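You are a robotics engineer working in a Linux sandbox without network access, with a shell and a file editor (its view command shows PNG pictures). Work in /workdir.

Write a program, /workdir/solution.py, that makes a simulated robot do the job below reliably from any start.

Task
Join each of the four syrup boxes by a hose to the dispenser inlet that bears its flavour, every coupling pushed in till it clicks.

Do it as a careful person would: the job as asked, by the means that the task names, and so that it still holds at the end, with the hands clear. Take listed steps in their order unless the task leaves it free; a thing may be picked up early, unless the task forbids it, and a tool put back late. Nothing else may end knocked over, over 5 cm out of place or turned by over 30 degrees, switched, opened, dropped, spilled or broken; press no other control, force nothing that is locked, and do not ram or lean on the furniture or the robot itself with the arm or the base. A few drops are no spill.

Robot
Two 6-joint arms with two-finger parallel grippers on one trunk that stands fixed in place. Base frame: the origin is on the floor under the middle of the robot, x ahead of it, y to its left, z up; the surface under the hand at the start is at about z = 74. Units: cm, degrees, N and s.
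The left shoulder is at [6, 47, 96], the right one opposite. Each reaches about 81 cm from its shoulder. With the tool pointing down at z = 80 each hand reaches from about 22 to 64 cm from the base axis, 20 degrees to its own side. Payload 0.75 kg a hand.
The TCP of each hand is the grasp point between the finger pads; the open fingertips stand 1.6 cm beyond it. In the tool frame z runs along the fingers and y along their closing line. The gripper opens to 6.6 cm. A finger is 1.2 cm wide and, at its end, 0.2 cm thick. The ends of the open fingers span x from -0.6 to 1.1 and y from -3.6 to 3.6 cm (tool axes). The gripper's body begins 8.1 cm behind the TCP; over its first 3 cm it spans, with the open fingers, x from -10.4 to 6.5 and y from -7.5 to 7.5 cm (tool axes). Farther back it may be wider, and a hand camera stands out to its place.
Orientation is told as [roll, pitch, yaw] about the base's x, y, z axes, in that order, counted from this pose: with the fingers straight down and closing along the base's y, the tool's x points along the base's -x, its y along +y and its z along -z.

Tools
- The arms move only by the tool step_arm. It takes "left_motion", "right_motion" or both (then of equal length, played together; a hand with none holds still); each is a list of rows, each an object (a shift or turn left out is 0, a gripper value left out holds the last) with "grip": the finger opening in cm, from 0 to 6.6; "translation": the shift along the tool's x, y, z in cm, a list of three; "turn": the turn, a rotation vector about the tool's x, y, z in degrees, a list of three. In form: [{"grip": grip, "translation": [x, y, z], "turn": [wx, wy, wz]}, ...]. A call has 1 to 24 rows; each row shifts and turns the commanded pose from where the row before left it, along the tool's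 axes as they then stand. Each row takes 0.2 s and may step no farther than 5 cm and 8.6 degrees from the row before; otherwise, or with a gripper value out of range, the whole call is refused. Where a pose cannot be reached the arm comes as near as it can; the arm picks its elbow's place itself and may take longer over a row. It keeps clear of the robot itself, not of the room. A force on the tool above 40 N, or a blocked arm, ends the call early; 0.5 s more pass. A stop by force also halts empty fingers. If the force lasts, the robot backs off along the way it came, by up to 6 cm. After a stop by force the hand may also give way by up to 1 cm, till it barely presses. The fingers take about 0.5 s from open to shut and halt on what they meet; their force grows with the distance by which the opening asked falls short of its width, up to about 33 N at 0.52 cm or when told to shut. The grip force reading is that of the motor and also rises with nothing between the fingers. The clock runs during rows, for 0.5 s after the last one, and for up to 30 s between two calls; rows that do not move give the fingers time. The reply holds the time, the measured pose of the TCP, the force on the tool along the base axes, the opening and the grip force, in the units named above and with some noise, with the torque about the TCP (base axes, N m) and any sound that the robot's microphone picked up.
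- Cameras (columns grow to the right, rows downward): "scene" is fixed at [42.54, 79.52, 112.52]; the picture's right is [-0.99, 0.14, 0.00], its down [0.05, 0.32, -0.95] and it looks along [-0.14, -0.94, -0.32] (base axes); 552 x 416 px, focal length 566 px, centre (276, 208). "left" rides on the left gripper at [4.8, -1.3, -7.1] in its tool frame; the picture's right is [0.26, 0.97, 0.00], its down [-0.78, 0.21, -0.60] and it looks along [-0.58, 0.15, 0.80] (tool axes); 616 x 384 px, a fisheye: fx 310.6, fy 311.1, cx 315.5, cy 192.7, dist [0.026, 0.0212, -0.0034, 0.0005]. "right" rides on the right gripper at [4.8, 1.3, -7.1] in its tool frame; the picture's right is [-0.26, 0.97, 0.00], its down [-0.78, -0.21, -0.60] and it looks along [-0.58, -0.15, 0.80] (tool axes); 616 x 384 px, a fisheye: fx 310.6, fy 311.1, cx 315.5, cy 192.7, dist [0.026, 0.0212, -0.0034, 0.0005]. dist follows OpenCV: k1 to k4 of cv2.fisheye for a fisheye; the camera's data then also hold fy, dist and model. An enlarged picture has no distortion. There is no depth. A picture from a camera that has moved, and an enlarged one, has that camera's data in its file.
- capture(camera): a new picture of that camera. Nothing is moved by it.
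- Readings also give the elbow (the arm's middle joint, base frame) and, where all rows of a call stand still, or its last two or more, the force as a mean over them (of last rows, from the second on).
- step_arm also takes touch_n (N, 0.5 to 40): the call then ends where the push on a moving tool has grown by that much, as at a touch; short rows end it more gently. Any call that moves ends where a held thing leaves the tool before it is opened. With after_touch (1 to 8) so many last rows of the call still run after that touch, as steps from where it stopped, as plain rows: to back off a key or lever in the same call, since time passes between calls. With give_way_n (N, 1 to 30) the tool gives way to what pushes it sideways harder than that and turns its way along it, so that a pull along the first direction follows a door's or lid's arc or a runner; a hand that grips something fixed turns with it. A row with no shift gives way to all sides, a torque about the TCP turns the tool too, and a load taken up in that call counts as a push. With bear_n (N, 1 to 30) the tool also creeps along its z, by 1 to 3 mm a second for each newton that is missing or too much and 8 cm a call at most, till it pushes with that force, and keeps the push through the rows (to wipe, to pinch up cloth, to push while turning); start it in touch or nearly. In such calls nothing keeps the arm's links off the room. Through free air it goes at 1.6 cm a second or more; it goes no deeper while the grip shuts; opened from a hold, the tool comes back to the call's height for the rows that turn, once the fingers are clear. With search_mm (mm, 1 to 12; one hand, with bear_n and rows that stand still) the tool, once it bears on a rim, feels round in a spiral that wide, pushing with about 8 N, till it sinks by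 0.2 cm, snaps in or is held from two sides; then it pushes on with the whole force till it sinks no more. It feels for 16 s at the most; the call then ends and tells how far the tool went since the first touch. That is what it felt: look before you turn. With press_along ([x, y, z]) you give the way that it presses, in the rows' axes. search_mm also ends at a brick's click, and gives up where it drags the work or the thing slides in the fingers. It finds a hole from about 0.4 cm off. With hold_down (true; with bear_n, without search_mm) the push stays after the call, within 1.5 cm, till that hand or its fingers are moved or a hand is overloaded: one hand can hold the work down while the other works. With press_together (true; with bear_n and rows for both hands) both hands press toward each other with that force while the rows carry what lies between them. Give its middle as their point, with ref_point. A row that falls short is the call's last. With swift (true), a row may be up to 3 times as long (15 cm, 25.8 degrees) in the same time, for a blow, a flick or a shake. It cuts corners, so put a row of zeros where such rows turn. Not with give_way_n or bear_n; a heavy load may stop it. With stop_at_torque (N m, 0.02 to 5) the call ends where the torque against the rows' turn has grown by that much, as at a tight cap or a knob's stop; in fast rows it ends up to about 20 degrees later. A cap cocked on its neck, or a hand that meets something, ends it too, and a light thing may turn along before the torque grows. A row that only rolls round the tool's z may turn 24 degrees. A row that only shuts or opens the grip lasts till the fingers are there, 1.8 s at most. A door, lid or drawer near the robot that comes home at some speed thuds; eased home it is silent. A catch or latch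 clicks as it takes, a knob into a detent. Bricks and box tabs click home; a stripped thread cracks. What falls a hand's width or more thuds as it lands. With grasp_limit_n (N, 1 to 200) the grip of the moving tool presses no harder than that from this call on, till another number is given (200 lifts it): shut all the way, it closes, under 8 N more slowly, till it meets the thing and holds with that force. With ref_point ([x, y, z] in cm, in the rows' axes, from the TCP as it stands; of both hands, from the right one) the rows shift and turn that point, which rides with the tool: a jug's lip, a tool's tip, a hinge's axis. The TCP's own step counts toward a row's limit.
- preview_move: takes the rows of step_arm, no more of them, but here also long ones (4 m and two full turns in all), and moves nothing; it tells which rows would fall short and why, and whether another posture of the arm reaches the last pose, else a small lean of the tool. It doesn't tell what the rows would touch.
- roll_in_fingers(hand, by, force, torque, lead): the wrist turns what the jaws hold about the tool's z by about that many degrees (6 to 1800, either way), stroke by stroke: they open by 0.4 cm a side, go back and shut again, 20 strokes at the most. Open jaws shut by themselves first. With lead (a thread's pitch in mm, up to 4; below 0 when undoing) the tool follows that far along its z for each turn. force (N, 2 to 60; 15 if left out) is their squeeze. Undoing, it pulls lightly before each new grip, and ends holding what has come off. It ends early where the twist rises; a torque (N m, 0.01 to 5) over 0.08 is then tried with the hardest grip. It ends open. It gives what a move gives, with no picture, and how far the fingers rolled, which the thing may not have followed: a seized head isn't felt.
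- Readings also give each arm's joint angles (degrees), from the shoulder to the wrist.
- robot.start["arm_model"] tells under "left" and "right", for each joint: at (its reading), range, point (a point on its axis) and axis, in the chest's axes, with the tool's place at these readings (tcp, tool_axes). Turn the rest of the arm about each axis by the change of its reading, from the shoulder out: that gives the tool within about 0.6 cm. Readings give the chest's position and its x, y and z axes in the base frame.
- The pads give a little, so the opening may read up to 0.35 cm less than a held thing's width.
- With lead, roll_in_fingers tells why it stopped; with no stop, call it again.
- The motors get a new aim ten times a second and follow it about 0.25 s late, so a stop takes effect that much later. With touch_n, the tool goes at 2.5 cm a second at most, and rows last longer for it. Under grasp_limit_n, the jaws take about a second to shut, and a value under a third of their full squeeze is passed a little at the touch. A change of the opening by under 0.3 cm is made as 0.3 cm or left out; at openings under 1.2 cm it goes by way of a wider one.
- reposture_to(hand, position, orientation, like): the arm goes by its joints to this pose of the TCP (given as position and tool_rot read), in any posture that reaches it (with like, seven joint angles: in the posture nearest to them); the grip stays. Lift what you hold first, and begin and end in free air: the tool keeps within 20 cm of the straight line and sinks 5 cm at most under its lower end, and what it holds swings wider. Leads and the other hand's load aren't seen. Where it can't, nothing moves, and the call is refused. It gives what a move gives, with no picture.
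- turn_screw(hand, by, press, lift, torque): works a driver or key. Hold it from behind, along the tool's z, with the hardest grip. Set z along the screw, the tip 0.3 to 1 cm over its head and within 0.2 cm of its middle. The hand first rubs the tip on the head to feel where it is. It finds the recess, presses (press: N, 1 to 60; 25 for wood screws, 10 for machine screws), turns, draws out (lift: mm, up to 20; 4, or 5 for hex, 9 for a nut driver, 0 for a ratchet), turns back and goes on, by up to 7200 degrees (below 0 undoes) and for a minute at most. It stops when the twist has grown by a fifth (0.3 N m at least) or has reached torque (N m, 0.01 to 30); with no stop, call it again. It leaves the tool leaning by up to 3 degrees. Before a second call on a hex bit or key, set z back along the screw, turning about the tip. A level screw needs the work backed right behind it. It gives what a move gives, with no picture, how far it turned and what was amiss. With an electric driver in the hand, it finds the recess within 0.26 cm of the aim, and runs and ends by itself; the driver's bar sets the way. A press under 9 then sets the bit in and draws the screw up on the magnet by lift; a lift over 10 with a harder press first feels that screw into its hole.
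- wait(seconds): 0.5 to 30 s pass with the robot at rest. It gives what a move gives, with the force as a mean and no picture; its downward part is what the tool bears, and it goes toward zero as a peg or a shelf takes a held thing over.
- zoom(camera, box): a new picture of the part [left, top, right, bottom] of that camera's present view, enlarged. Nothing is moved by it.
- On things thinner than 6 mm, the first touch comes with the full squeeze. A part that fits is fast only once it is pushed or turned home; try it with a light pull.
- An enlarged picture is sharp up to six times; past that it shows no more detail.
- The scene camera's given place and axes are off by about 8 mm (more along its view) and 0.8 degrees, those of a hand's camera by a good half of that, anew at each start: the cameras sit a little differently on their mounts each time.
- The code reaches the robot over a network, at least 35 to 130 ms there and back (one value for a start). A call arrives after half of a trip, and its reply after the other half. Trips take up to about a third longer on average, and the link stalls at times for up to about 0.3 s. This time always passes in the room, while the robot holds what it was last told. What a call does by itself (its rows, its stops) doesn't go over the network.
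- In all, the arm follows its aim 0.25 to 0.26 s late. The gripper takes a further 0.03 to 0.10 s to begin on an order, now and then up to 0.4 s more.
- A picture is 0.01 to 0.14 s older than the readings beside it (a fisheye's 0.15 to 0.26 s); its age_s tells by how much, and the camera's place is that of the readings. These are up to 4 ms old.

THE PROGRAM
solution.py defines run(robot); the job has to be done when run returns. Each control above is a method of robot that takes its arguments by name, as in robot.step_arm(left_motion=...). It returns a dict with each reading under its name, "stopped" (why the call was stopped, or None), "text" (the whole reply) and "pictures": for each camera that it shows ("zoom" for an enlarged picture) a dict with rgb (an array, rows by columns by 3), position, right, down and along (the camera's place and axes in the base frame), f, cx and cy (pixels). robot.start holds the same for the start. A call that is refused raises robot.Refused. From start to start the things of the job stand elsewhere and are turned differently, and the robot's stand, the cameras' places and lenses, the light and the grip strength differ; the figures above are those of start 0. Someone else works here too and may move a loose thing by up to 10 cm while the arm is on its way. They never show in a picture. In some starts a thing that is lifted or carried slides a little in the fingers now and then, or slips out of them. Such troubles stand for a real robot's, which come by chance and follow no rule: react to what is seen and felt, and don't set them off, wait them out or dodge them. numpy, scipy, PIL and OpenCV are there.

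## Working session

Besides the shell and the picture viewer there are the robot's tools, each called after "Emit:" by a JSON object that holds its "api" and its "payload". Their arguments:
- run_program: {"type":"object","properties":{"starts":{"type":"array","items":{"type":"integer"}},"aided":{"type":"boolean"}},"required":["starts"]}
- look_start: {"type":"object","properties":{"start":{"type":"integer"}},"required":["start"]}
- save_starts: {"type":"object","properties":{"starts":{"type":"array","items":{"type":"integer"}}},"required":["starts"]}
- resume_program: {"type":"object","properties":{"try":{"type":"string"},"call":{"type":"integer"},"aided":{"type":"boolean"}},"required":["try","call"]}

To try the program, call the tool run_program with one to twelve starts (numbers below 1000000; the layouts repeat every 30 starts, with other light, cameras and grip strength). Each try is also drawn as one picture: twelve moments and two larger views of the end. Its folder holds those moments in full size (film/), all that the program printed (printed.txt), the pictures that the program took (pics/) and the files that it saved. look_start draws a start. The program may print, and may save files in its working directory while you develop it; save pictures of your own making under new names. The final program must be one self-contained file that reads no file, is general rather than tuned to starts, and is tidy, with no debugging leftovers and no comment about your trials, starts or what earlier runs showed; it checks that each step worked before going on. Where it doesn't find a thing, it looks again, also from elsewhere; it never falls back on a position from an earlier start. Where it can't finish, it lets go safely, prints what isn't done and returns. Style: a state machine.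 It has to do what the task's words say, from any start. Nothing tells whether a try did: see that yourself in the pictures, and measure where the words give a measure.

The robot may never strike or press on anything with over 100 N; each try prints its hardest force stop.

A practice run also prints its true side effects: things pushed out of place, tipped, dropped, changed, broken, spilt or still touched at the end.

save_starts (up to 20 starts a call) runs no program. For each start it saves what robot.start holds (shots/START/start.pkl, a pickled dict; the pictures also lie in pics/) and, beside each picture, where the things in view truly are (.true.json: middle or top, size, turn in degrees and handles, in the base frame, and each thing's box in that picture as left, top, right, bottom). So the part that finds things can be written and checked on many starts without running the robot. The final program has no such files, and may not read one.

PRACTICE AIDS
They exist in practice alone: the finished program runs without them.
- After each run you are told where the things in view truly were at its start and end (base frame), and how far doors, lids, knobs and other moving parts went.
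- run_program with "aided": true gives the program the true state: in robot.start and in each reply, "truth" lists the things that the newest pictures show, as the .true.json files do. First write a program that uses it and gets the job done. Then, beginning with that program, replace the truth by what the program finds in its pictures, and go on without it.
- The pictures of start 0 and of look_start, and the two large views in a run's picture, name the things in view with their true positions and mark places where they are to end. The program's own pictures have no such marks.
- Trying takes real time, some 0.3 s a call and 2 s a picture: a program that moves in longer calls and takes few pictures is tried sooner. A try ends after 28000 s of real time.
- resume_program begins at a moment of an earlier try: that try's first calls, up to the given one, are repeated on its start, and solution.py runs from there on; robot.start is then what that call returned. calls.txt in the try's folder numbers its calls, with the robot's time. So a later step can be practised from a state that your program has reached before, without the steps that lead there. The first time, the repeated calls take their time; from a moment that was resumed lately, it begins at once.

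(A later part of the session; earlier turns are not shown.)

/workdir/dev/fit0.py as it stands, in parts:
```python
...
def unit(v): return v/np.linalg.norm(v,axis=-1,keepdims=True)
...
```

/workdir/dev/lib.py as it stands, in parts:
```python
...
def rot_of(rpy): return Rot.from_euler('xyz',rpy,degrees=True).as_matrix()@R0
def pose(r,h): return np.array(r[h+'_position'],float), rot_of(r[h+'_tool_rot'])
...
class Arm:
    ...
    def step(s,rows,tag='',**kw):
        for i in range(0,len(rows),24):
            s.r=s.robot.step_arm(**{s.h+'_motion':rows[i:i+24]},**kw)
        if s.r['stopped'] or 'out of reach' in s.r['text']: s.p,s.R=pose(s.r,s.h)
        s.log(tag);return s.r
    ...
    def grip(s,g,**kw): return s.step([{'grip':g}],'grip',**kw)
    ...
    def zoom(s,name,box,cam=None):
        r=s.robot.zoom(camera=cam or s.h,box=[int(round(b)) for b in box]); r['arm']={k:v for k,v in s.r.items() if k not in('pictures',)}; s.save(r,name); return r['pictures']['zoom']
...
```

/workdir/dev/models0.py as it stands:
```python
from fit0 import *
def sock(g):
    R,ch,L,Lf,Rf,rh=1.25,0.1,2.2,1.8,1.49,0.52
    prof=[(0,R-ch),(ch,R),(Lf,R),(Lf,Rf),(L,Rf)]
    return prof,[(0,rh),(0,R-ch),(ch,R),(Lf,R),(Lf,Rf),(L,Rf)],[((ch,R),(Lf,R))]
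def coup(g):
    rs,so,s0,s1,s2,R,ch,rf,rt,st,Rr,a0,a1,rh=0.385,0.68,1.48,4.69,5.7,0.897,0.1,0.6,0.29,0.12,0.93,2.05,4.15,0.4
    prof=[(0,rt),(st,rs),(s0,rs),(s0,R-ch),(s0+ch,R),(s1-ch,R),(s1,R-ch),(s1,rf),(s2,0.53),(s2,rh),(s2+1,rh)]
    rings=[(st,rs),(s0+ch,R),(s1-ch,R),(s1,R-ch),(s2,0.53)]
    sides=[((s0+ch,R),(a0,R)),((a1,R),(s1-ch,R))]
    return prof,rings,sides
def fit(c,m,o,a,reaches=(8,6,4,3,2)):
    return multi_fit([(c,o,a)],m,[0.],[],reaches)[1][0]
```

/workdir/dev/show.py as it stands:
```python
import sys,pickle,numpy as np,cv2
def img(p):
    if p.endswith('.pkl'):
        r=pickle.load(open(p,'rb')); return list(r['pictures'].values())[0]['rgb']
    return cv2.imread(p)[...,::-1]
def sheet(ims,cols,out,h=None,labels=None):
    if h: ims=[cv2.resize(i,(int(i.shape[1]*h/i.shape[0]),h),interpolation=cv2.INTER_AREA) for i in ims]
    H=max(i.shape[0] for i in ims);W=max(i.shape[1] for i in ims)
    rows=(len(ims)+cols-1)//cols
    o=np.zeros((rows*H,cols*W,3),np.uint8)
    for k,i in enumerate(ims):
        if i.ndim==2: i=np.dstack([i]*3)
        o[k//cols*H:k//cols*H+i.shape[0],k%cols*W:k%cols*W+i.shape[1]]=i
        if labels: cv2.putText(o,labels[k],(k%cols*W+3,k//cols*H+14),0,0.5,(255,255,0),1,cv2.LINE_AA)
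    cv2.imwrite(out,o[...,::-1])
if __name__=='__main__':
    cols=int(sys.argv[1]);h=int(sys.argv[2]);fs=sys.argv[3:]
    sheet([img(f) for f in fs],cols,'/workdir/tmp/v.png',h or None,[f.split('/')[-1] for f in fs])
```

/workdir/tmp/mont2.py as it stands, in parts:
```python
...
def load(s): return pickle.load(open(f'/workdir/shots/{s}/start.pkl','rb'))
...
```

```bash
cd /workdir/runs/008_start0; tail -n +4 log.txt; python3 ../../dev/show.py 1 700 fits.png; 
```

```text
grip cmd [49.87  9.06 75.68] -> [49.79, 9.15, 75.67] [-0.1, -20.1, -90.2] F [0.8, -0.9, 0.3] op 1.66 33.3 t 8.3  
in hand [-2.51 -0.29  2.48] [ 0.93 -0.01 -0.37]
go cmd [49.87  9.06 80.68] -> [49.45, 9.42, 79.6] [-1.2, -19.3, -90.0] F [5.7, -3.5, -4.5] op 1.66 33.6 t 9.8  
go cmd [48. 15. 80.] -> [48.08, 15.49, 79.64] [0.8, -19.5, -0.1] F [4.4, -2.1, -1.8] op 1.65 32.7 t 13.1  
go cmd [50.5 14.  79. ] -> [50.2, 14.03, 79.43] [0.3, -20.0, -0.3] F [-7.1, 5.8, 1.2] op 1.65 32.6 t 14.1  
b0 in hand [-2.45 -0.24  2.48] [ 0.93 -0.   -0.37] socket [56.06 14.26 77.95] [1.   0.02 0.02] tip [53.35 13.79 77.93] [ 1.    0.   -0.03] rel [2.71 0.47 0.01]
go cmd [51.93 14.38 78.82] -> [51.57, 14.52, 79.12] [0.5, -22.7, 0.5] F [-7.4, 5.9, 1.8] op 1.65 32.9 t 15.8  
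b1 in hand [-2.47 -0.22  2.5 ] [ 0.93 -0.   -0.37] socket [56.11 14.24 77.96] [1.   0.02 0.03] tip [54.82 14.35 77.76] [1.   0.02 0.02] rel [ 1.29 -0.11  0.2 ]
go cmd [52.32 14.25 79.  ] -> [51.92, 14.29, 79.32] [0.5, -22.8, 0.7] F [-6.9, 6.5, 2.2] op 1.65 33.2 t 17.3  
b2 in hand [-2.46 -0.23  2.49] [ 0.93 -0.   -0.37] socket [56.09 14.23 77.95] [1.   0.02 0.02] tip [55.16 14.12 77.97] [1.   0.02 0.02] rel [ 0.93  0.11 -0.02]
go cmd [52.55 14.34 78.96] -> [52.14, 14.41, 79.21] [0.5, -22.8, 0.7] F [-7.4, 5.8, 2.0] op 1.65 32.7 t 18.9  
b3 in hand [-2.44 -0.19  2.49] [ 0.93 -0.   -0.37] socket [56.07 14.22 77.95] [1.   0.02 0.02] tip [55.36 14.28 77.86] [1.   0.02 0.02] rel [ 0.71 -0.06  0.09]
go cmd [52.77 14.28 79.03] -> [52.4, 14.32, 79.28] [0.5, -22.8, 0.7] F [-7.5, 5.6, 0.3] op 1.65 32.8 t 20.3  
b4 in hand [-2.47 -0.22  2.47] [ 0.93 -0.   -0.37] socket [56.09 14.21 77.95] [1.   0.02 0.02] tip [55.64 14.16 77.96] [1.   0.02 0.02] rel [ 0.45  0.05 -0.02]
go cmd [53.12 14.28 79.04] -> [52.75, 14.33, 79.31] [0.4, -22.8, 0.7] F [-8.1, 6.4, 2.2] op 1.65 33.1 t 21.9  
go cmd [53.47 14.29 79.05] -> [53.08, 14.38, 79.31] [0.6, -22.7, 0.7] F [-9.4, 7.3, 2.2] op 1.65 32.9 t 22.8  
go cmd [53.82 14.3  79.05] -> [53.21, 14.36, 79.31] [0.7, -22.4, 0.7] F [-11.9, 7.5, 4.5] op 1.65 33.1 t 23.8  
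c2 in hand [-2.46 -0.23  2.44] [ 0.93 -0.   -0.37] socket [56.04 14.21 77.94] [1.   0.02 0.02] tip [56.41 14.2  77.99] [1.   0.02 0.01] rel [-0.38  0.   -0.05]
go cmd [54.17 14.31 79.06] -> [53.38, 14.33, 79.32] [0.8, -22.2, 0.8] F [-16.1, 9.5, 6.2] op 1.65 33.4 t 25.4  
go cmd [54.52 14.31 79.07] -> [53.65, 14.36, 79.32] [0.8, -22.2, 0.7] F [-13.9, 9.2, 5.8] op 1.65 32.8 t 26.4  
go cmd [54.87 14.32 79.08] -> [53.77, 14.35, 79.26] [1.1, -21.8, 0.7] F [-19.3, 12.1, 8.0] op 1.65 33.5 t 27.3  
c5 in hand [-2.48 -0.22  2.39] [ 0.94 -0.01 -0.34] socket [56.11 14.21 77.88] [1.   0.02 0.02] tip [56.97 14.22 77.96] [1.   0.03 0.03] rel [-0.86 -0.   -0.08]
go cmd [55.22 14.33 79.09] -> [53.81, 14.38, 79.2] [1.4, -21.4, 0.6] F [-23.7, 15.1, 9.5] op 1.66 33.5 t 28.9  
go cmd [55.57 14.33 79.09] -> [53.86, 14.3, 79.14] [1.5, -21.1, 0.6] F [-26.8, 14.8, 11.2] op 1.66 32.6 t 29.8  
go cmd [53.92 14.23 79.13] -> [53.92, 14.23, 79.13] [1.8, -20.5, 0.6] F [0.5, -1.0, 4.9] op 1.66 32.6 t 30.9 stopped in row 2 (left hand): the force on the tool passed its limit at 40 N (the readings are from after the stop); the commanded pose is now the measured one ['stops so far: 1, the hardest at 40 N', 'stopped in row 2 (left hand): the force on the tool passed its limit at 40 N (the readings are from after the stop); the commanded pose is now the measured one']
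c8 in hand [-2.57 -0.16  2.13] [ 0.96 -0.02 -0.28] socket [56.37 14.25 77.75] [ 0.99 -0.01  0.1 ] tip [57.08 14.17 78.03] [1.   0.04 0.08] rel [-0.7   0.07 -0.28]
d in hand [-2.57 -0.15  2.12] [ 0.96 -0.02 -0.28] socket [56.39 14.25 77.74] [ 0.99 -0.01  0.11] tip [57.07 14.18 78.04] [1.   0.04 0.08] rel [-0.68  0.07 -0.3 ]
grip cmd [53.92 14.23 79.13] -> [53.93, 14.19, 79.13] [1.7, -20.6, 0.7] F [0.7, -0.9, -0.3] op 2.95 0.2 t 33.3  ['stops so far: 1, the hardest at 40 N']
go cmd [52.92 14.23 84.13] -> [53.2, 14.55, 83.38] [1.9, -20.4, 1.1] F [8.4, -7.1, -3.1] op 2.95 0.1 t 34.2  ['stops so far: 1, the hardest at 40 N']
```

View /workdir/tmp/v.png

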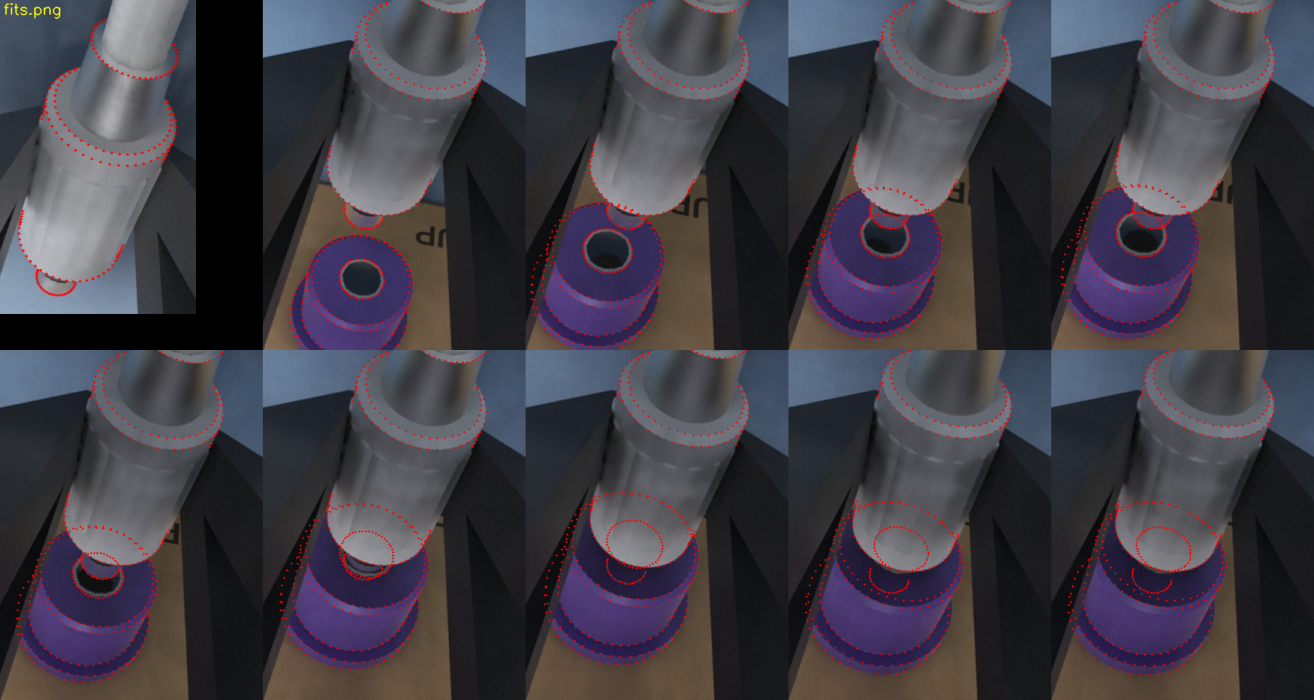

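```bash
cd /workdir; cat runs/008_start0/calls.txt | sed -n 12,20p; cat > solution.py <<'E'
import sys; sys.path.insert(0,'/workdir/dev')
from models0 import *
def run(robot):
    L=Arm(robot,'left')
    axis=unit(np.array([1,.02,.02])); along=(L.R.T@axis).tolist()
    r=L.step([{}]*16,'bear',bear_n=30,press_along=along)
    log(r['left_torque'],r['left_joint angles'])
    L.zoom('a9',[40,230,220,370],'scene')
    L.grip(3); L.rel([-1,0,5]); L.zoom('a10',[40,230,220,370],'scene')
    print(open('log.txt').read())
E
```

```text
12 17.3 s step_arm
13 17.4 s zoom
14 18.9 s step_arm
15 18.9 s zoom
16 20.3 s step_arm
17 20.4 s zoom
18 21.9 s step_arm
19 22.8 s step_arm
20 23.8 s step_arm
```

Emit:
{"api": "resume_program", "payload": {"try": "008_start0", "call": 16}}

```text
start 0: the program ran to its end; ended at 24 s after 5 calls; force stops 1, the hardest at 40 N; side effects: none; picture: runs/009_start0/film.png
truly, at the start (base frame, cm): syrup hose middle [36.1, 21.2, 74.5]; hose coupling middle [31.9, 5.6, 74.9], turned 175.0 degrees; hose coupling middle [38.3, 5.2, 74.9], turned 173.0 degrees; syrup hose middle [46.3, 24.6, 74.5]; hose coupling middle [43.7, 8.7, 74.9], turned -179.0 degrees; hose coupling middle [50.1, 8.9, 74.9], turned 179.0 degrees; syrup hose middle [41.1, -32.2, 74.5]; hose coupling middle [33.7, -17.9, 74.9], turned -165.0 degrees; hose coupling middle [39.8, -16.1, 74.9], turned -166.0 degrees; syrup hose middle [50.7, -34.6, 74.5]; hose coupling middle [45.0, -19.5, 74.9], turned -171.0 degrees; hose coupling middle [51.3, -18.4, 74.9], turned -173.0 degrees; drip mat middle [45.8, -4.6, 74.2], turned -91.0 degrees; mint syrup box middle [66.0, -24.5, 79.7], turned -89.0 degrees; grape syrup box middle [67.9, 15.0,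 79.7], turned -90.0 degrees; peach syrup box middle [67.0, -40.4, 79.7], turned -98.0 degrees
truly, at the end (base frame, cm): syrup hose middle [36.0, 21.2, 74.5]; hose coupling middle [31.9, 5.6, 74.9], turned -3.0 degrees; hose coupling middle [38.3, 5.2, 74.9], turned -3.0 degrees; syrup hose middle [43.8, 24.8, 75.0]; hose coupling middle [43.8, 9.0, 74.9], turned -175.0 degrees; hose coupling middle [53.9, 15.1, 78.0], turned 141.0 degrees; syrup hose middle [41.1, -32.2, 74.5]; hose coupling middle [33.7, -17.9, 74.9], turned -165.0 degrees; hose coupling middle [39.8, -16.1, 74.9], turned -166.0 degrees; syrup hose middle [50.7, -34.6, 74.5]; hose coupling middle [45.0, -19.5, 74.9], turned -171.0 degrees; hose coupling middle [51.3, -18.4, 74.9], turned -173.0 degrees; grape syrup box middle [68.0, 14.9, 79.7], turned -90.0 degrees; lemon syrup box middle [66.7, 28.4, 79.7], turned -93.0 degrees; drip mat middle [45.8, -4.6, 74.2], turned -91.0 degrees; syrup dispenser middle [67.9, -5.0, 89.0], turned -90.0 degrees
bear cmd [53.64 14.19 78.7 ] -> [53.64, 14.19, 78.7] [2.3, -19.5, 0.6] F [3.1, -3.7, 5.1] op 1.68 33.1 t 22.2 stopped in row 7 (left hand): the force on the tool passed its limit at 40 N (the readings are from after the stop); the commanded pose is now the measured one ['stops so far: 1, the hardest at 40 N', 'stopped in row 7 (left hand): the force on the tool passed its limit at 40 N (the readings are from after the stop); the commanded pose is now the measured one']
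[0.08, 0.31, 0.09] [39.4, 48.6, 0.0, 69.0, -18.5, 50.3, 50.7]
grip cmd [53.64 14.19 78.7 ] -> [53.7, 14.18, 78.58] [2.1, -20.0, 0.3] F [4.1, -3.1, -0.6] op 2.97 0.1 t 23.2  ['stops so far: 1, the hardest at 40 N']
go cmd [52.64 14.19 83.7 ] -> [52.87, 14.45, 82.84] [2.4, -19.8, 0.7] F [9.2, -6.6, -3.4] op 2.97 0.0 t 24.2  ['stops so far: 1, the hardest at 40 N']
```

```bash
cd /workdir; cat > dev/kin.py <<'E'
from lib import *
class Kin:
    def __init__(s,start,h):
        m=start['arm_model'][h]; idx=[0,1,3,4,5,6]; s.idx=idx
        o=np.array(start['chest position']); A=np.array(start['chest axes']).T
        s.q0=np.radians(np.array(m['at'])[idx]); s.pt=np.array(m['point'])[idx]@A.T+o; s.ax=np.array(m['axis'])[idx]@A.T
        s.ax/=np.linalg.norm(s.ax,axis=1)[:,None]
        s.tcp=A@np.array(m['tcp'])+o; s.R=A@np.array(m['tool_axes']).T
    def fk(s,q):
        R=np.eye(3);t=np.zeros(3);ax=[];pt=[]
        for i in range(6):
            a=R@s.ax[i];p=R@s.pt[i]+t; ax.append(a);pt.append(p)
            Ri=Rot.from_rotvec(a*(q[i]-s.q0[i])).as_matrix(); R=Ri@R; t=Ri@(t-p)+p
        p=R@s.tcp+t; ax=np.array(ax);pt=np.array(pt)
        return p,R@s.R,np.r_[np.cross(ax,p-pt).T,ax.T]
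    def q(s,r,h): return np.radians(np.array(r[h+'_joint angles'])[s.idx])
E
cat > dev/stiff.py <<'E'
from kin import *
for run,st in (('006_start3',3),('006_start15',15),('006_start11',11)):
  rng=np.random.default_rng(1)
  start=pickle.load(open(f'/workdir/shots/{st}/start.pkl','rb'))
  for h,sg in(('left',1),('right',-1)):
    K=Kin(start,h);k=0;DQ=[];T=[];E=[]
    while k<26:
        p=np.array([rng.uniform(28,46),sg*rng.uniform(-4,34),rng.uniform(84,96)])
        yaw=sg*(-90 if k>=13 else 0)+rng.uniform(-25,25)
        if k>=13: p[1]=sg*rng.uniform(8,30);p[0]=rng.uniform(28,44)
        R=rot_of([rng.uniform(-10,10),rng.uniform(-30,0),yaw])
        W=p-20*R[:,2]
        if np.linalg.norm(W-[6,47*sg,96])>58: continue
        r=pickle.load(open(f'/workdir/runs/{run}/{h}{k:02d}.pkl','rb'))['arm']; k+=1
        pm,Rm=pose(r,h); pf,Rf,J=K.fk(K.q(r,h)); E.append(np.r_[pf-pm,np.degrees(Rot.from_matrix(Rf@Rm.T).as_rotvec())])
        DQ.append(np.degrees(np.linalg.solve(J,np.r_[p-pm,Rot.from_matrix(R@Rm.T).as_rotvec()])))
        T.append(-J.T@np.r_[np.array(r[h+'_force'])/100,r[h+'_torque']])
    DQ=np.array(DQ);T=np.array(T)
    print(run,h,'fk err',np.abs(E).max(0))
    co=np.array([np.polyfit(DQ[:,i],T[:,i],1) for i in range(6)])
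    print(' K Nm/deg',co[:,0].round(3),'off',co[:,1],'corr',np.array([np.corrcoef(DQ[:,i],T[:,i])[0,1] for i in range(6)]),'\n dq mean',DQ.mean(0),'rms',DQ.std(0),'T rms',T.std(0))
    if run=='006_start3' and h=='left': print(np.c_[DQ,T][:14])
E
cd dev; python3 stiff.py
```

```text
006_start3 left fk err [0.06 0.07 0.05 0.1  0.15 0.09]
 K Nm/deg [ 0.41 -0.1   2.42  0.03  0.27  0.12] off [ 0.02 -0.15  0.19  0.01 -0.1  -0.01] corr [ 0.28 -0.11  0.61  0.06  0.07  0.65] 
 dq mean [-0.09  0.1  -0.1  -0.25  0.02  0.08] rms [0.23 0.53 0.52 0.39 0.33 0.42] T rms [0.34 0.53 2.05 0.2  1.3  0.08]
[[ 0.33  0.66  0.09 -1.04  0.37  0.68  0.15  0.96  0.9   0.19  0.09  0.05]
 [ 0.18  0.42 -0.24 -0.24 -0.17 -0.28  0.41 -0.56 -2.4  -0.13 -1.53 -0.08]
 [-0.36 -0.36  0.54 -0.13 -0.45  0.31 -0.43 -0.2   1.7   0.13  0.95  0.15]
 [ 0.17  0.4  -0.48  0.16  0.1   0.26  0.24 -0.75 -2.48  0.13 -1.57  0.06]
 [ 0.08  0.13 -0.36 -0.6   0.2  -0.02 -0.06  0.71  1.44 -0.15  0.63 -0.08]
 [ 0.09 -0.45  0.28 -0.03  0.17  0.01 -0.06 -0.17  2.01  0.09  1.44  0.07]
 [-0.32  0.1   0.2  -0.04 -0.26  0.29  0.12 -0.73 -2.5  -0.01 -1.82  0.09]
 [-0.19 -0.2   0.24 -0.21 -0.15 -0.12 -0.36 -0.03  1.29 -0.18  0.74 -0.04]
 [ 0.23  0.78 -0.98 -0.19  0.51  0.16  0.41 -0.33 -1.8  -0.03 -0.99  0.05]
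 [-0.31  0.45 -0.43 -0.24 -0.18 -0.11 -0.13 -0.77 -2.76 -0.11 -1.93 -0.08]
 [-0.17 -0.63  0.4  -0.96 -0.36  0.77 -0.79  0.3   2.23  0.08  1.2   0.1 ]
 [-0.16 -0.24  0.83  0.17 -0.99 -0.54  0.62 -1.   -2.95 -0.04 -2.51 -0.08]
 [-0.35 -1.2   0.52  0.47 -0.14 -0.91  0.15 -0.41  2.36  0.04  1.88 -0.09]
 [-0.24 -0.17  0.03 -0.34 -0.02 -0.11  0.11  0.12  2.16 -0.02  1.2  -0.06]]
006_start3 right fk err [0.04 0.04 0.06 0.14 0.11 0.09]
 K Nm/deg [ 0.15  0.13  3.33  0.07 -0.61  0.07] off [-0.03 -0.42  0.03 -0.05 -0.58 -0.02] corr [ 0.11  0.11  0.88  0.13 -0.12  0.54] 
 dq mean [ 0.04  0.22 -0.32  0.01 -0.01 -0.05] rms [0.27 0.48 0.51 0.38 0.22 0.5 ] T rms [0.36 0.6  1.9  0.19 1.11 0.07]
006_start15 left fk err [0.07 0.06 0.07 0.1  0.13 0.14]
 K Nm/deg [ 0.62 -0.28  3.05 -0.   -0.6   0.06] off [ 0.02 -0.21 -0.12  0.   -0.18 -0.01] corr [ 0.46 -0.27  0.79 -0.   -0.15  0.54] 
 dq mean [-0.09  0.03  0.   -0.22 -0.1   0.06] rms [0.26 0.53 0.55 0.42 0.34 0.49] T rms [0.35 0.55 2.11 0.18 1.33 0.06]
006_start15 right fk err [0.08 0.06 0.06 0.13 0.14 0.1 ]
 K Nm/deg [-0.12  0.35  2.86  0.17 -1.1   0.07] off [ 0.04 -0.3   0.37 -0.06 -0.29 -0.  ] corr [-0.07  0.31  0.91  0.33 -0.31  0.4 ] 
 dq mean [-0.02  0.25 -0.42  0.27  0.19 -0.19] rms [0.22 0.57 0.53 0.32 0.28 0.41] T rms [0.39 0.66 1.67 0.17 1.02 0.07]
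006_start11 left fk err [0.07 0.06 0.08 0.1  0.1  0.14]
 K Nm/deg [ 0.37 -0.29  2.92 -0.1  -1.    0.08] off [-0.02 -0.2  -0.3  -0.02 -0.25 -0.01] corr [ 0.34 -0.26  0.71 -0.2  -0.21  0.59] 
 dq mean [-0.15 -0.04  0.05 -0.19 -0.1   0.01] rms [0.37 0.5  0.52 0.4  0.27 0.52] T rms [0.41 0.57 2.14 0.19 1.31 0.07]
006_start11 right fk err [0.04 0.06 0.08 0.09 0.13 0.12]
 K Nm/deg [-0.27  0.32  1.61  0.16  0.47  0.04] off [-0.01 -0.42  0.06 -0.   -0.64 -0.01] corr [-0.19  0.28  0.52  0.34  0.17  0.39] 
 dq mean [ 0.03  0.34 -0.56 -0.06  0.32  0.06] rms [0.26 0.53 0.53 0.37 0.34 0.56] T rms [0.38 0.61 1.62 0.17 0.97 0.05]
```

```bash
cd /workdir; cat > solution.py <<'E'
import sys; sys.path.insert(0,'/workdir/dev')
from models0 import *
def run(robot):
    L=Arm(robot,'left'); D=[]
    L.go([45,6,88],[0,-20,0],grip=4); L.go([50,1.6,85]); L.go([56.2,1.7,83]); L.go([56.2,1.7,78.8],hold=1,step=1)
    L.grip(0); D.append((L.p,L.R,L.r)); L.zoom('z',[40,150,220,290],'scene')
    p0,R0_=L.p.copy(),L.R.copy()
    for d in np.eye(6):
        for s in(1,-1,0):
            x=d*s*np.array([.8,.8,.8,3,3,3])
            L.go(p0+x[:3],Rot.from_rotvec(np.radians(x[3:])).as_matrix()@R0_,hold=2); D.append((L.p,L.R,L.r))
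    pickle.dump(D,open('D.pkl','wb'))
    L.grip(4); L.rel([0,0,6])
E
```

```text
(no output)
```

Emit:
{"api": "run_program", "payload": {"starts": [0]}}

```text
start 0: the program ran to its end; ended at 28 s after 26 calls; force stops 0; side effects: none; picture: runs/010_start0/film.png
truly, at the start (base frame, cm): syrup hose middle [36.1, 21.2, 74.5]; hose coupling middle [31.9, 5.6, 74.9], turned 175.0 degrees; hose coupling middle [38.3, 5.2, 74.9], turned 173.0 degrees; syrup hose middle [46.3, 24.6, 74.5]; hose coupling middle [43.7, 8.7, 74.9], turned -179.0 degrees; hose coupling middle [50.1, 8.9, 74.9], turned 179.0 degrees; syrup hose middle [41.1, -32.2, 74.5]; hose coupling middle [33.7, -17.9, 74.9], turned -165.0 degrees; hose coupling middle [39.8, -16.1, 74.9], turned -166.0 degrees; syrup hose middle [50.7, -34.6, 74.5]; hose coupling middle [45.0, -19.5, 74.9], turned -171.0 degrees; hose coupling middle [51.3, -18.4, 74.9], turned -173.0 degrees; drip mat middle [45.8, -4.6, 74.2], turned -91.0 degrees; mint syrup box middle [66.0, -24.5, 79.7], turned -89.0 degrees; grape syrup box middle [67.9, 15.0, 79.7], turned -90.0 degrees; peach syrup box middle [67.0, -40.4, 79.7], turned -98.0 degrees
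truly, at the end (base frame, cm): syrup hose middle [36.1, 21.2, 74.5]; hose coupling middle [31.9, 5.6, 74.9], turned 175.0 degrees; hose coupling middle [38.3, 5.2, 74.9], turned 173.0 degrees; syrup hose middle [46.3, 24.6, 74.5]; hose coupling middle [43.7, 8.7, 74.9], turned -179.0 degrees; hose coupling middle [50.1, 8.9, 74.9], turned 179.0 degrees; syrup hose middle [41.1, -32.2, 74.5]; hose coupling middle [33.7, -17.9, 74.9], turned -165.0 degrees; hose coupling middle [39.8, -16.1, 74.9], turned -166.0 degrees; syrup hose middle [50.7, -34.6, 74.5]; hose coupling middle [45.0, -19.5, 74.9], turned -171.0 degrees; hose coupling middle [51.3, -18.4, 74.9], turned -173.0 degrees; drip mat middle [45.8, -4.6, 74.2], turned -91.0 degrees; syrup dispenser middle [67.9, -5.0, 89.0], turned -90.0 degrees; grape syrup box middle [67.9, 15.0, 79.7], turned -90.0 degrees; mint syrup box middle [66.0, -24.5, 79.7], turned -89.0 degrees
```

```bash
cd /workdir; cut -c1-170 runs/010_start0/log.txt | head -8; cat > dev/stiff2.py <<'E'
from kin import *
start=pickle.load(open(f'/workdir/shots/0/start.pkl','rb')); h='left'; K=Kin(start,h)
DQ=[];T=[]
for p,R,r in pickle.load(open('/workdir/runs/010_start0/D.pkl','rb')):
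    pm,Rm=pose(r,h); pf,Rf,J=K.fk(K.q(r,h))
    DQ.append(np.degrees(np.linalg.solve(J,np.r_[p-pm,Rot.from_matrix(R@Rm.T).as_rotvec()])))
    T.append(-J.T@np.r_[np.array(r[h+'_force'])/100,r[h+'_torque']])
    print(DQ[-1].round(1),T[-1].round(1),r[h+'_force'],r[h+'_torque'],pm,r['stopped'])
DQ=np.array(DQ);T=np.array(T)
co=np.array([np.polyfit(DQ[:,i],T[:,i],1) for i in range(6)])
print(' K Nm/deg',co[:,0].round(3),'off',co[:,1],'corr',np.array([np.corrcoef(DQ[:,i],T[:,i])[0,1] for i in range(6)]))
E
cd dev; python3 stiff2.py
```

```text
go cmd [45.  6. 88.] -> [44.97, 6.38, 88.28] [0.0, -19.4, 0.1] F [-5.1, 6.6, -0.2] op 4.0 0.0 t 1.4  
go cmd [50.   1.6 85. ] -> [49.71, 1.54, 84.89] [0.2, -19.8, -0.1] F [-10.4, 12.6, -0.7] op 4.0 0.0 t 2.5  
go cmd [52.15  1.63 84.18] -> [52.15, 1.63, 84.18] [0.1, -19.8, 0.2] F [-5.2, 5.4, 0.7] op 4.0 0.0 t 3.5  ['left hand out of reach, approached as far as the arm can: row 
go cmd [52.22  1.51 83.83] -> [52.22, 1.51, 83.83] [0.0, -19.9, -0.1] F [-2.4, 1.7, 1.9] op 4.0 0.0 t 4.4  ['left hand out of reach, approached as far as the arm can: row
grip cmd [52.22  1.51 83.83] -> [52.32, 1.44, 83.87] [-0.3, -20.1, -0.1] F [0.0, -0.1, 0.8] op 0.0 26.0 t 5.3  
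go cmd [52.46  1.57 83.86] -> [52.46, 1.57, 83.86] [-0.2, -20.1, 0.0] F [-1.3, 1.3, 2.0] op 0.0 25.6 t 6.2  ['left hand out of reach, approached as far as the arm can: ro
go cmd [51.42  1.51 83.83] -> [51.84, 2.17, 82.34] [0.8, -19.2, -0.1] F [12.3, -14.0, -2.4] op 0.0 26.0 t 7.3  
go cmd [52.22  1.51 83.83] -> [52.29, 1.71, 83.79] [0.0, -20.0, 0.0] F [-8.8, 9.6, 0.7] op 0.0 25.4 t 8.5  
[ 0.   0.1 -0.1 -0.1  0.4  0. ] [ 0.   0.5  0.2  0.  -0.  -0. ] [0.0, -0.1, 0.8] [0.04, 0.03, 0.05] [52.32  1.44 83.87] None
[-0. -0. -0. -0.  0. -0.] [ 0.1  1.   0.3  0.1 -0.4 -0.1] [-1.3, 1.3, 2.0] [0.05, 0.05, 0.09] [52.46  1.57 83.86] None
[ 0.7 -1.5  0.3 -0.1  0.3  0.4] [-1.   0.9  2.9 -0.1  3.4  0.1] [12.3, -14.0, -2.4] [0.08, 0.1, -0.06] [51.84  2.17 82.34] None
[ 0.1  1.4 -2.9  0.1  1.5 -0.4] [ 0.5 -1.  -2.   0.  -2.4 -0.1] [-8.8, 9.6, 0.7] [-0.07, -0.11, 0.06] [52.29  1.71 83.79] None
[ 0.1 -1.1 -0.5 -0.1  0.7  0.4] [-1.7  1.1  3.2 -0.3  3.6  0. ] [12.0, -15.2, -2.2] [0.05, 0.12, 0.01] [52.09  2.45 82.35] None
[-0. -0. -0. -0.  0. -0.] [ 0.8 -0.1 -1.   0.3 -1.7 -0. ] [-5.9, 7.4, 1.6] [0.02, -0.09, 0.05] [52.66  1.97 83.72] None
[-0.2 -0.1  0.3  0.  -0.1 -0.1] [ 0.5 -0.  -0.6  0.1 -1.1 -0.1] [-4.0, 4.9, 1.0] [-0.05, -0.07, 0.04] [52.06  1.3  83.91] None
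[-0.3  2.5 -6.4  0.1  3.6 -0.9] [-0.2 -0.2  0.1 -0.1  0.3 -0.1] [0.4, -1.0, -0.6] [-0.09, -0.05, 0.03] [51.96  1.34 83.96] None
[-0.3 -0.7 -0.6 -0.1  0.6  0.3] [ 0.6 -2.2 -1.3 -0.1 -0.4  0. ] [-0.7, 2.0, -3.0] [-0.08, 0.0, -0.04] [51.86  1.39 81.88] None
[-0.3 -0.3 -1.5 -0.1  1.  -0.1] [ 0.8 -1.8 -1.2  0.1 -0.6 -0. ] [-1.3, 2.9, -2.3] [-0.06, -0.05, 0.03] [51.84  1.42 82.68] None
[  0.4  11.5 -25.6  -1.5  15.3  -3.2] [-0.6  0.2  1.3 -0.2  2.1 -0. ] [7.5, -8.8, -2.0] [0.04, 0.07, 0.03] [51.86  1.41 82.39] None
[-0.   1.9 -6.5 -1.3  5.9  0.1] [-0.7  1.6  3.9  0.1  3.6  0.1] [13.0, -14.6, -1.5] [0.11, 0.03, -0.03] [51.63  1.28 82.44] None
[ 0.6  5.  -9.8 -1.6  7.1 -0.8] [ 1.1 -2.  -3.4 -0.1 -3.1 -0.1] [-10.5, 12.5, -0.2] [-0.1, 0.01, 0.06] [52.09  1.6  83.94] None
[ -0.1  11.2 -22.3  -1.1  13.1  -2.2] [ 0.5 -0.7 -1.6  0.1 -2.  -0.1] [-7.3, 8.3, 0.8] [-0.07, -0.1, 0.05] [51.66  1.14 83.95] None
[ 0.5  2.2 -6.8 -1.5  5.8 -0.5] [-1.3  1.1  3.3 -0.1  3.3  0. ] [11.4, -14.1, -2.0] [0.04, 0.08, 0.0] [51.92  1.64 82.52] None
[-0.1  4.8 -9.6 -1.4  7.  -0.9] [ 0.3 -1.  -1.9 -0.  -1.8 -0. ] [-6.5, 7.0, 0.3] [0.02, -0.05, 0.05] [51.61  1.1  83.86] None
[  0.2   5.7 -11.   -1.7   7.3  -0.5] [ 0.1 -2.  -3.2 -0.2 -3.2  0.1] [-11.6, 12.1, -0.1] [-0.06, -0.01, -0.09] [51.75  1.21 83.98] None
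[-0.1  2.6 -7.7 -1.3  6.3 -0.8] [-0.7  1.3  3.6  0.1  3.7 -0. ] [13.3, -15.0, -2.0] [0.09, 0.02, 0.05] [51.55  1.19 82.52] None
[  0.1   4.2 -10.5  -1.5   7.5  -0.5] [ 0.3 -2.9 -2.5 -0.2 -1.3  0. ] [-4.2, 5.0, -3.2] [-0.08, 0.0, -0.08] [51.48  1.48 82.69] None
 K Nm/deg [-0.83 -0.08  0.04  0.06 -0.02  0.01] off [ 0.02 -0.11  0.29  0.02  0.18 -0.01] corr [-0.31 -0.23  0.14  0.32 -0.04  0.26]
```

```bash
cd /workdir; sed -i 's/L.go(\[45,6,88\].*/L.go([38,7.3,90],[0,-30,0],grip=4.5); L.go([45.8,7.3,83]); L.go([46.3,7.3,78.6],hold=1,step=1)/' solution.py; sed -i "s/L.zoom('z',\[40,150,220,290\],'scene')/L.cap('z')/" solution.py; sed -i 's/shots\/0/shots\/19/; s/010_start0/011_start19/' dev/stiff2.py
```

```text
(no output)
```

Emit:
{"api": "run_program", "payload": {"starts": [19]}}

```text
start 19: the program ran to its end; ended at 32 s after 25 calls; force stops 0; side effects: none; picture: runs/011_start19/film.png
truly, at the start (base frame, cm): syrup hose middle [31.4, 28.2, 74.5]; hose coupling middle [24.3, 13.8, 74.9], turned 162.0 degrees; hose coupling middle [30.5, 12.1, 74.9], turned 166.0 degrees; syrup hose middle [39.8, 26.3, 74.7]; hose coupling middle [36.4, 10.6, 74.9], turned -3.0 degrees; hose coupling middle [42.3, 10.5, 74.9], turned -3.0 degrees; syrup hose middle [25.0, -27.5, 74.5]; hose coupling middle [20.9, -11.9, 74.9], turned -177.0 degrees; hose coupling middle [27.2, -11.6, 74.9], turned -179.0 degrees; syrup hose middle [40.9, -29.7, 74.5]; hose coupling middle [34.1, -15.8, 74.9], turned -156.0 degrees; hose coupling middle [39.9, -13.1, 74.9], turned -158.0 degrees; mint syrup box middle [57.9, -20.0, 79.7], turned -90.0 degrees; peach syrup box middle [55.0, -33.6, 79.7], turned -87.0 degrees; syrup dispenser middle [57.9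, 0.0, 89.0], turned -90.0 degrees; drip mat middle [35.1, 1.3, 74.2], turned -90.0 degrees
truly, at the end (base frame, cm): syrup hose middle [31.4, 28.2, 74.5]; hose coupling middle [24.3, 13.8, 74.9], turned 162.0 degrees; hose coupling middle [30.5, 12.1, 74.9], turned 166.0 degrees; syrup hose middle [39.8, 26.3, 74.7]; hose coupling middle [36.4, 10.6, 74.9], turned -3.0 degrees; hose coupling middle [42.3, 10.5, 74.9], turned -3.0 degrees; syrup hose middle [25.0, -27.5, 74.5]; hose coupling middle [20.9, -11.9, 74.9], turned -177.0 degrees; hose coupling middle [27.2, -11.6, 74.9], turned -179.0 degrees; syrup hose middle [40.9, -29.7, 74.5]; hose coupling middle [34.1, -15.8, 74.9], turned -156.0 degrees; hose coupling middle [39.9, -13.1, 74.9], turned -158.0 degrees; drip mat middle [35.1, 1.3, 74.2], turned -90.0 degrees; syrup dispenser middle [57.9, 0.0, 89.0], turned -90.0 degrees; grape syrup box middle [57.9, 20.0, 79.7], turned -90.0 degrees; mint syrup box middle [57.9, -20.0, 79.7], turned -90.0 degrees
```

```bash
cd /workdir/dev;  cut -c1-170 ../runs/011_start19/log.txt | sed -n 3,4p; python3 stiff2.py
```

```text
go cmd [46.3  7.3 78.6] -> [46.01, 7.12, 78.76] [0.4, -29.5, -0.7] F [-4.9, 5.1, 3.1] op 4.49 0.0 t 5.1  
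grip cmd [46.3  7.3 78.6] -> [46.06, 7.31, 78.71] [0.7, -29.6, -0.4] F [-6.3, 5.6, 5.9] op 2.41 32.7 t 6.6  
[-0.2  0.1  0.2 -0.6 -0.9  0.7] [-0.5  1.8 -1.1 -0.2 -1.1  0.1] [-6.3, 5.6, 5.9] [-0.08, 0.17, -0.2] [46.06  7.31 78.71] None
[-1.   0.5 -0.7 -0.3 -1.5 -0.3] [-0.6  2.3 -5.  -0.8 -3.8  0.1] [-18.8, 17.7, 11.7] [-0.16, -0.08, -0.18] [46.1   7.3  78.69] None
[ 0.3 -0.6  1.2  0.3 -0.6  1. ] [0.  2.2 3.1 0.9 1.  0.2] [6.0, -5.9, 2.2] [0.5, 0.08, 0.02] [46.05  7.32 78.68] None
[-0.2  0.2 -0.1 -0.2 -0.5  0.8] [ 0.7 -0.2 -3.3 -0.1 -2.   0.3] [-7.9, 10.5, 3.4] [-0.07, -0.18, -0.33] [46.06  7.32 78.69] None
[-0.7 -0.4  1.  -0.1 -0.3  1.2] [-1.2  1.5  3.5  0.7  1.7  0.3] [6.3, -9.0, 0.0] [0.4, 0.06, -0.1] [46.07  7.34 78.68] None
[ 0.3  0.6 -0.8 -0.4 -1.2  0.7] [ 1.   0.6 -4.8 -0.3 -3.3  0.2] [-13.2, 16.3, 7.2] [-0.17, -0.13, -0.35] [46.13  7.3  78.64] None
[-0.3 -0.1  0.5 -0.3 -1.2  0.9] [-0.7  3.2  1.7  0.4 -0.1  0.2] [-0.5, -1.4, 6.3] [0.47, 0.19, 0.03] [46.12  7.32 78.63] None
[-0.2 -1.   0.4  0.1 -0.3  0.3] [-0.5 -1.   0.7  0.2  0.6  0.1] [2.9, -4.3, -3.0] [0.3, -0.05, 0.03] [46.11  7.33 78.64] None
[-0.3  0.8  0.2 -0.4 -1.6  1.2] [-1.6  4.9  0.5  0.2 -1.2  0.4] [-7.7, 3.9, 12.2] [0.49, 0.23, -0.13] [46.13  7.32 78.61] None
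[-0.3 -0.   0.2  0.  -0.8  0.6] [ 0.4  1.3 -1.2  0.2 -1.2  0.2] [-4.9, 6.2, 4.7] [0.02, -0.17, -0.18] [46.12  7.32 78.62] None
[-0.1  0.   0.3 -0.9 -0.6  0.3] [ 1.  -1.3 -3.2 -0.5 -1.4 -0.1] [-6.2, 9.4, 0.1] [-0.66, -0.12, -0.31] [46.13  7.28 78.64] None
[-0.3 -0.3  0.5  0.1 -1.4  1.2] [-0.9  2.8  1.4  0.6 -0.3  0.4] [-0.9, -1.3, 6.2] [0.82, 0.11, 0.0] [46.14  7.36 78.55] None
[-0.   0.3 -0.6 -0.2  0.4  0.3] [ 1.  -0.6 -2.1 -0.1 -1.3  0.1] [-3.4, 6.1, 1.2] [0.03, 0.04, -0.1] [46.11  7.34 78.59] None
[-0.1  0.   0.1  0.  -0.5  0.6] [ 0.8 -0.6 -3.   0.1 -1.7  0.3] [-6.4, 9.3, 2.0] [-0.1, -0.22, -0.4] [46.21  7.35 78.62] None
[-0.3 -0.4  1.  -0.8 -1.7  1.2] [-1.3  2.8  1.   0.3 -0.2  0.3] [-2.8, -0.2, 6.3] [0.38, 0.19, -0.11] [46.11  7.3  78.54] None
[-0.2 -0.1  0.   0.2 -0.5  0.6] [ 0.1  0.7 -1.6  0.1 -1.1  0.3] [-5.2, 6.1, 3.5] [0.0, -0.18, -0.32] [46.15  7.33 78.56] None
[-0.2  0.1 -0.3  0.3  0.   1.1] [ 0.8 -0.9 -2.6  0.2 -1.2  0.6] [-4.0, 7.9, 0.9] [-0.09, 0.0, -0.8] [46.15  7.31 78.57] None
[-0.2 -0.3  0.5 -0.1 -1.  -0.4] [-0.3  2.2  1.8  0.1  0.1 -0.2] [1.3, -3.3, 3.8] [0.5, 0.18, 0.47] [46.24  7.35 78.53] None
[-0.1  0.  -0.1 -0.  -0.1  1.5] [ 0.6 -0.4 -2.4  0.2 -1.3  0.5] [-4.5, 7.3, 1.8] [-0.01, -0.06, -0.54] [46.21  7.34 78.55] None
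 K Nm/deg [1.61 0.56 4.13 0.56 0.37 0.29] off [ 0.28  1.14 -1.6   0.2  -0.66  0.02] corr [0.54 0.14 0.89 0.47 0.17 0.81]
```

```bash
cd /workdir; cat > dev/stiff3.py <<'E'
from kin import *
def rec(K,p,R,r,h):
    pm,Rm=pose(r,h); pf,Rf,J=K.fk(K.q(r,h)); J=J.copy(); J[:3]/=100
    dq=np.linalg.solve(J,np.r_[(p-pm)/100,Rot.from_matrix(R@Rm.T).as_rotvec()])
    return J,dq,np.array(r[h+'_force']),np.array(r[h+'_torque'])
sets={}
for run,st in (('006_start3',3),('006_start15',15),('006_start11',11)):
  rng=np.random.default_rng(1)
  start=pickle.load(open(f'/workdir/shots/{st}/start.pkl','rb'))
  for h,sg in(('left',1),('right',-1)):
    K=Kin(start,h);k=0;D=[]
    while k<26:
        p=np.array([rng.uniform(28,46),sg*rng.uniform(-4,34),rng.uniform(84,96)])
        yaw=sg*(-90 if k>=13 else 0)+rng.uniform(-25,25)
        if k>=13: p[1]=sg*rng.uniform(8,30);p[0]=rng.uniform(28,44)
        R=rot_of([rng.uniform(-10,10),rng.uniform(-30,0),yaw])
        W=p-20*R[:,2]
        if np.linalg.norm(W-[6,47*sg,96])>58: continue
        r=pickle.load(open(f'/workdir/runs/{run}/{h}{k:02d}.pkl','rb'))['arm']; k+=1
        D.append(rec(K,p,R,r,h))
    sets[run,h]=D
start=pickle.load(open(f'/workdir/shots/19/start.pkl','rb')); K=Kin(start,'left')
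sets['contact']=[rec(K,p,R,r,'left') for p,R,r in pickle.load(open('/workdir/runs/011_start19/D.pkl','rb'))]
for name,D in sets.items():
  for mode in('pinv','three',0.01,0.1):
    A=[];b=[]
    for J,dq,F,T in D:
        if mode=='pinv': M=np.linalg.pinv(J[:3].T)
        elif mode=='three': M=np.c_[np.linalg.inv(J[:3,:3].T),np.zeros((3,3))]
        else: M=np.linalg.solve(J@J.T+np.diag([0,0,0,1,1,1])*mode*100,J)[:3]
        A.append(np.c_[-M*dq,M[:,1:3]]);b.append(F)
    A=np.vstack(A);b=np.concatenate(b); k=np.linalg.lstsq(A,b,rcond=None)[0]
    if mode in('pinv','three') : print(name,mode,k.round(1),'res',(A@k-b).std().round(2),'of',b.std().round(2))
E
cd dev; python3 stiff3.py
```

```text
('006_start3', 'left') pinv [    40.3    114.9    312.1     81.6    402.9 -76108.       0.2     -0.4] res 2.12 of 4.09
('006_start3', 'left') three [47.6 85.6 34.9  0.   0.   0.   0.5  0.5] res 3.37 of 4.09
('006_start3', 'right') pinv [     7.2     67.4    251.1     21.7    163.7 -80989.4      0.4      0.2] res 1.75 of 3.63
('006_start3', 'right') three [  6.4  50.3 123.1  -0.    0.    0.    0.6   0.5] res 2.01 of 3.63
('006_start15', 'left') pinv [     44.9      49.6     323.3      32.8     234.6 -148413.2       0.4      -0. ] res 2.18 of 4.17
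('006_start15', 'left') three [ 51.2  44.2 117.1  -0.    0.    0.    0.3   0.5] res 2.82 of 4.17
('006_start15', 'right') pinv [   -21.8     54.7    229.6     21.6     91.5 -11853.7      0.1     -0.1] res 1.47 of 3.43
('006_start15', 'right') three [  3.9  42.2 111.1  -0.    0.    0.    0.3   0. ] res 1.66 of 3.43
('006_start11', 'left') pinv [    24.7     96.3    260.3     20.6    234.9 -37847.5      0.2      0.3] res 2.91 of 4.26
('006_start11', 'left') three [30.7 68.7 93.6 -0.   0.   0.   0.3  0.6] res 3.19 of 4.26
('006_start11', 'right') pinv [    -22.2      37.3     137.2     173.7     142.5 -115692.3      -0.1       0.7] res 2.15 of 3.21
('006_start11', 'right') three [-17.8  64.2  48.2   0.    0.    0.    0.8   0.6] res 2.38 of 3.21
contact pinv [     79.8      64.1     309.6     242.      157.3 -110245.4      -0.8       0.7] res 2.6 of 6.89
contact three [ 58.5 126.5 143.5  -0.    0.    0.   -1.3   1.2] res 3.4 of 6.89
```

```bash
cd /workdir; cat > solution.py <<'E'
import sys; sys.path.insert(0,'/workdir/dev')
from models0 import *
def run(robot):
    L=Arm(robot,'left')
    axis=unit(np.array([1,.02,.02])); along=(L.R.T@axis)
    r=L.step([{'translation':(along*0.2).tolist()}]*5,'in')
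    for k in range(6):
        r=L.step([{'translation':(along*0.1).tolist()}]*5,'gw',give_way_n=1)
        log(r['left_torque'])
        if r['stopped'] or 'click' in r['text']: break
    L.zoom('a9',[40,230,220,370],'scene')
    L.grip(3); L.rel([-1,0,5]); L.zoom('a10',[40,230,220,370],'scene')
    print(open('log.txt').read())
E
```

```text
(no output)
```

Emit:
{"api": "resume_program", "payload": {"try": "008_start0", "call": 16}}

```text
start 0: the program ran to its end; ended at 31 s after 10 calls; force stops 1, the hardest at 40 N; side effects: none; picture: runs/012_start0/film.png
truly, at the start (base frame, cm): syrup hose middle [36.1, 21.2, 74.5]; hose coupling middle [31.9, 5.6, 74.9], turned 175.0 degrees; hose coupling middle [38.3, 5.2, 74.9], turned 173.0 degrees; syrup hose middle [46.3, 24.6, 74.5]; hose coupling middle [43.7, 8.7, 74.9], turned -179.0 degrees; hose coupling middle [50.1, 8.9, 74.9], turned 179.0 degrees; syrup hose middle [41.1, -32.2, 74.5]; hose coupling middle [33.7, -17.9, 74.9], turned -165.0 degrees; hose coupling middle [39.8, -16.1, 74.9], turned -166.0 degrees; syrup hose middle [50.7, -34.6, 74.5]; hose coupling middle [45.0, -19.5, 74.9], turned -171.0 degrees; hose coupling middle [51.3, -18.4, 74.9], turned -173.0 degrees; drip mat middle [45.8, -4.6, 74.2], turned -91.0 degrees; mint syrup box middle [66.0, -24.5, 79.7], turned -89.0 degrees; grape syrup box middle [67.9, 15.0, 79.7], turned -90.0 degrees; peach syrup box middle [67.0, -40.4, 79.7], turned -98.0 degrees
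truly, at the end (base frame, cm): syrup hose middle [35.9, 21.2, 74.5]; hose coupling middle [31.9, 5.6, 74.9], turned -3.0 degrees; hose coupling middle [38.3, 5.2, 74.9], turned -3.0 degrees; syrup hose middle [43.8, 24.8, 74.9]; hose coupling middle [43.8, 9.0, 74.9], turned 6.0 degrees; hose coupling middle [53.9, 15.1, 78.0], turned 126.0 degrees; syrup hose middle [41.1, -32.2, 74.5]; hose coupling middle [33.7, -17.9, 74.9], turned -165.0 degrees; hose coupling middle [39.8, -16.1, 74.9], turned -166.0 degrees; syrup hose middle [50.7, -34.6, 74.5]; hose coupling middle [45.0, -19.5, 74.9], turned -171.0 degrees; hose coupling middle [51.3, -18.4, 74.9], turned -173.0 degrees; grape syrup box middle [68.0, 15.0, 79.7], turned -90.0 degrees; lemon syrup box middle [66.7, 28.4, 79.7], turned -93.0 degrees; drip mat middle [45.8, -4.6, 74.2], turned -91.0 degrees; syrup dispenser middle [67.9, -5.0, 89.0], turned -90.0 degrees
in cmd [52.42 14.33 79.3 ] -> [53.06, 14.31, 79.32] [0.8, -22.3, 0.7] F [-14.3, 9.6, 5.4] op 1.65 33.0 t 21.9  
gw cmd [52.42 14.33 79.3 ] -> [53.1, 14.3, 79.29] [1.1, -21.7, 0.7] F [-20.1, 12.6, 7.2] op 1.65 32.9 t 23.4  
[-0.04, -0.23, 0.11]
gw cmd [52.42 14.33 79.3 ] -> [53.33, 14.31, 78.89] [1.4, -21.2, 0.6] F [-22.8, 14.0, 7.6] op 1.66 32.8 t 25.0  
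[-0.06, -0.26, 0.18]
gw cmd [52.42 14.33 79.3 ] -> [53.49, 14.26, 78.69] [1.7, -20.8, 0.5] F [-24.9, 15.3, 6.7] op 1.66 33.0 t 26.6  
[-0.05, -0.19, 0.17]
gw cmd [52.42 14.33 79.3 ] -> [53.57, 14.23, 78.6] [2.0, -20.2, 0.5] F [-30.8, 18.9, 11.0] op 1.66 32.8 t 28.1  
[-0.04, -0.19, 0.22]
gw cmd [53.56 14.23 78.6 ] -> [53.56, 14.23, 78.6] [2.2, -19.7, 0.6] F [1.1, -2.0, 4.5] op 1.66 33.4 t 29.2 stopped in row 3 (left hand): the force on the tool passed its limit at 40 N (the readings are from after the stop); the commanded pose is now the measured one ['stops so far: 1, the hardest at 40 N', 'stopped in row 3 (left hand): the force on the tool passed its limit at 40 N (the readings are from after the stop); the commanded pose is now the measured one']
[-0.04, 0.0, 0.01]
grip cmd [53.56 14.23 78.6 ] -> [53.58, 14.18, 78.61] [2.0, -19.8, 0.6] F [1.0, -1.0, 0.9] op 2.97 0.0 t 30.2  ['stops so far: 1, the hardest at 40 N']
go cmd [52.56 14.23 83.6 ] -> [52.92, 14.41, 82.74] [2.3, -19.6, 0.7] F [8.4, -6.2, -2.4] op 2.97 0.1 t 31.2  ['stops so far: 1, the hardest at 40 N']
```

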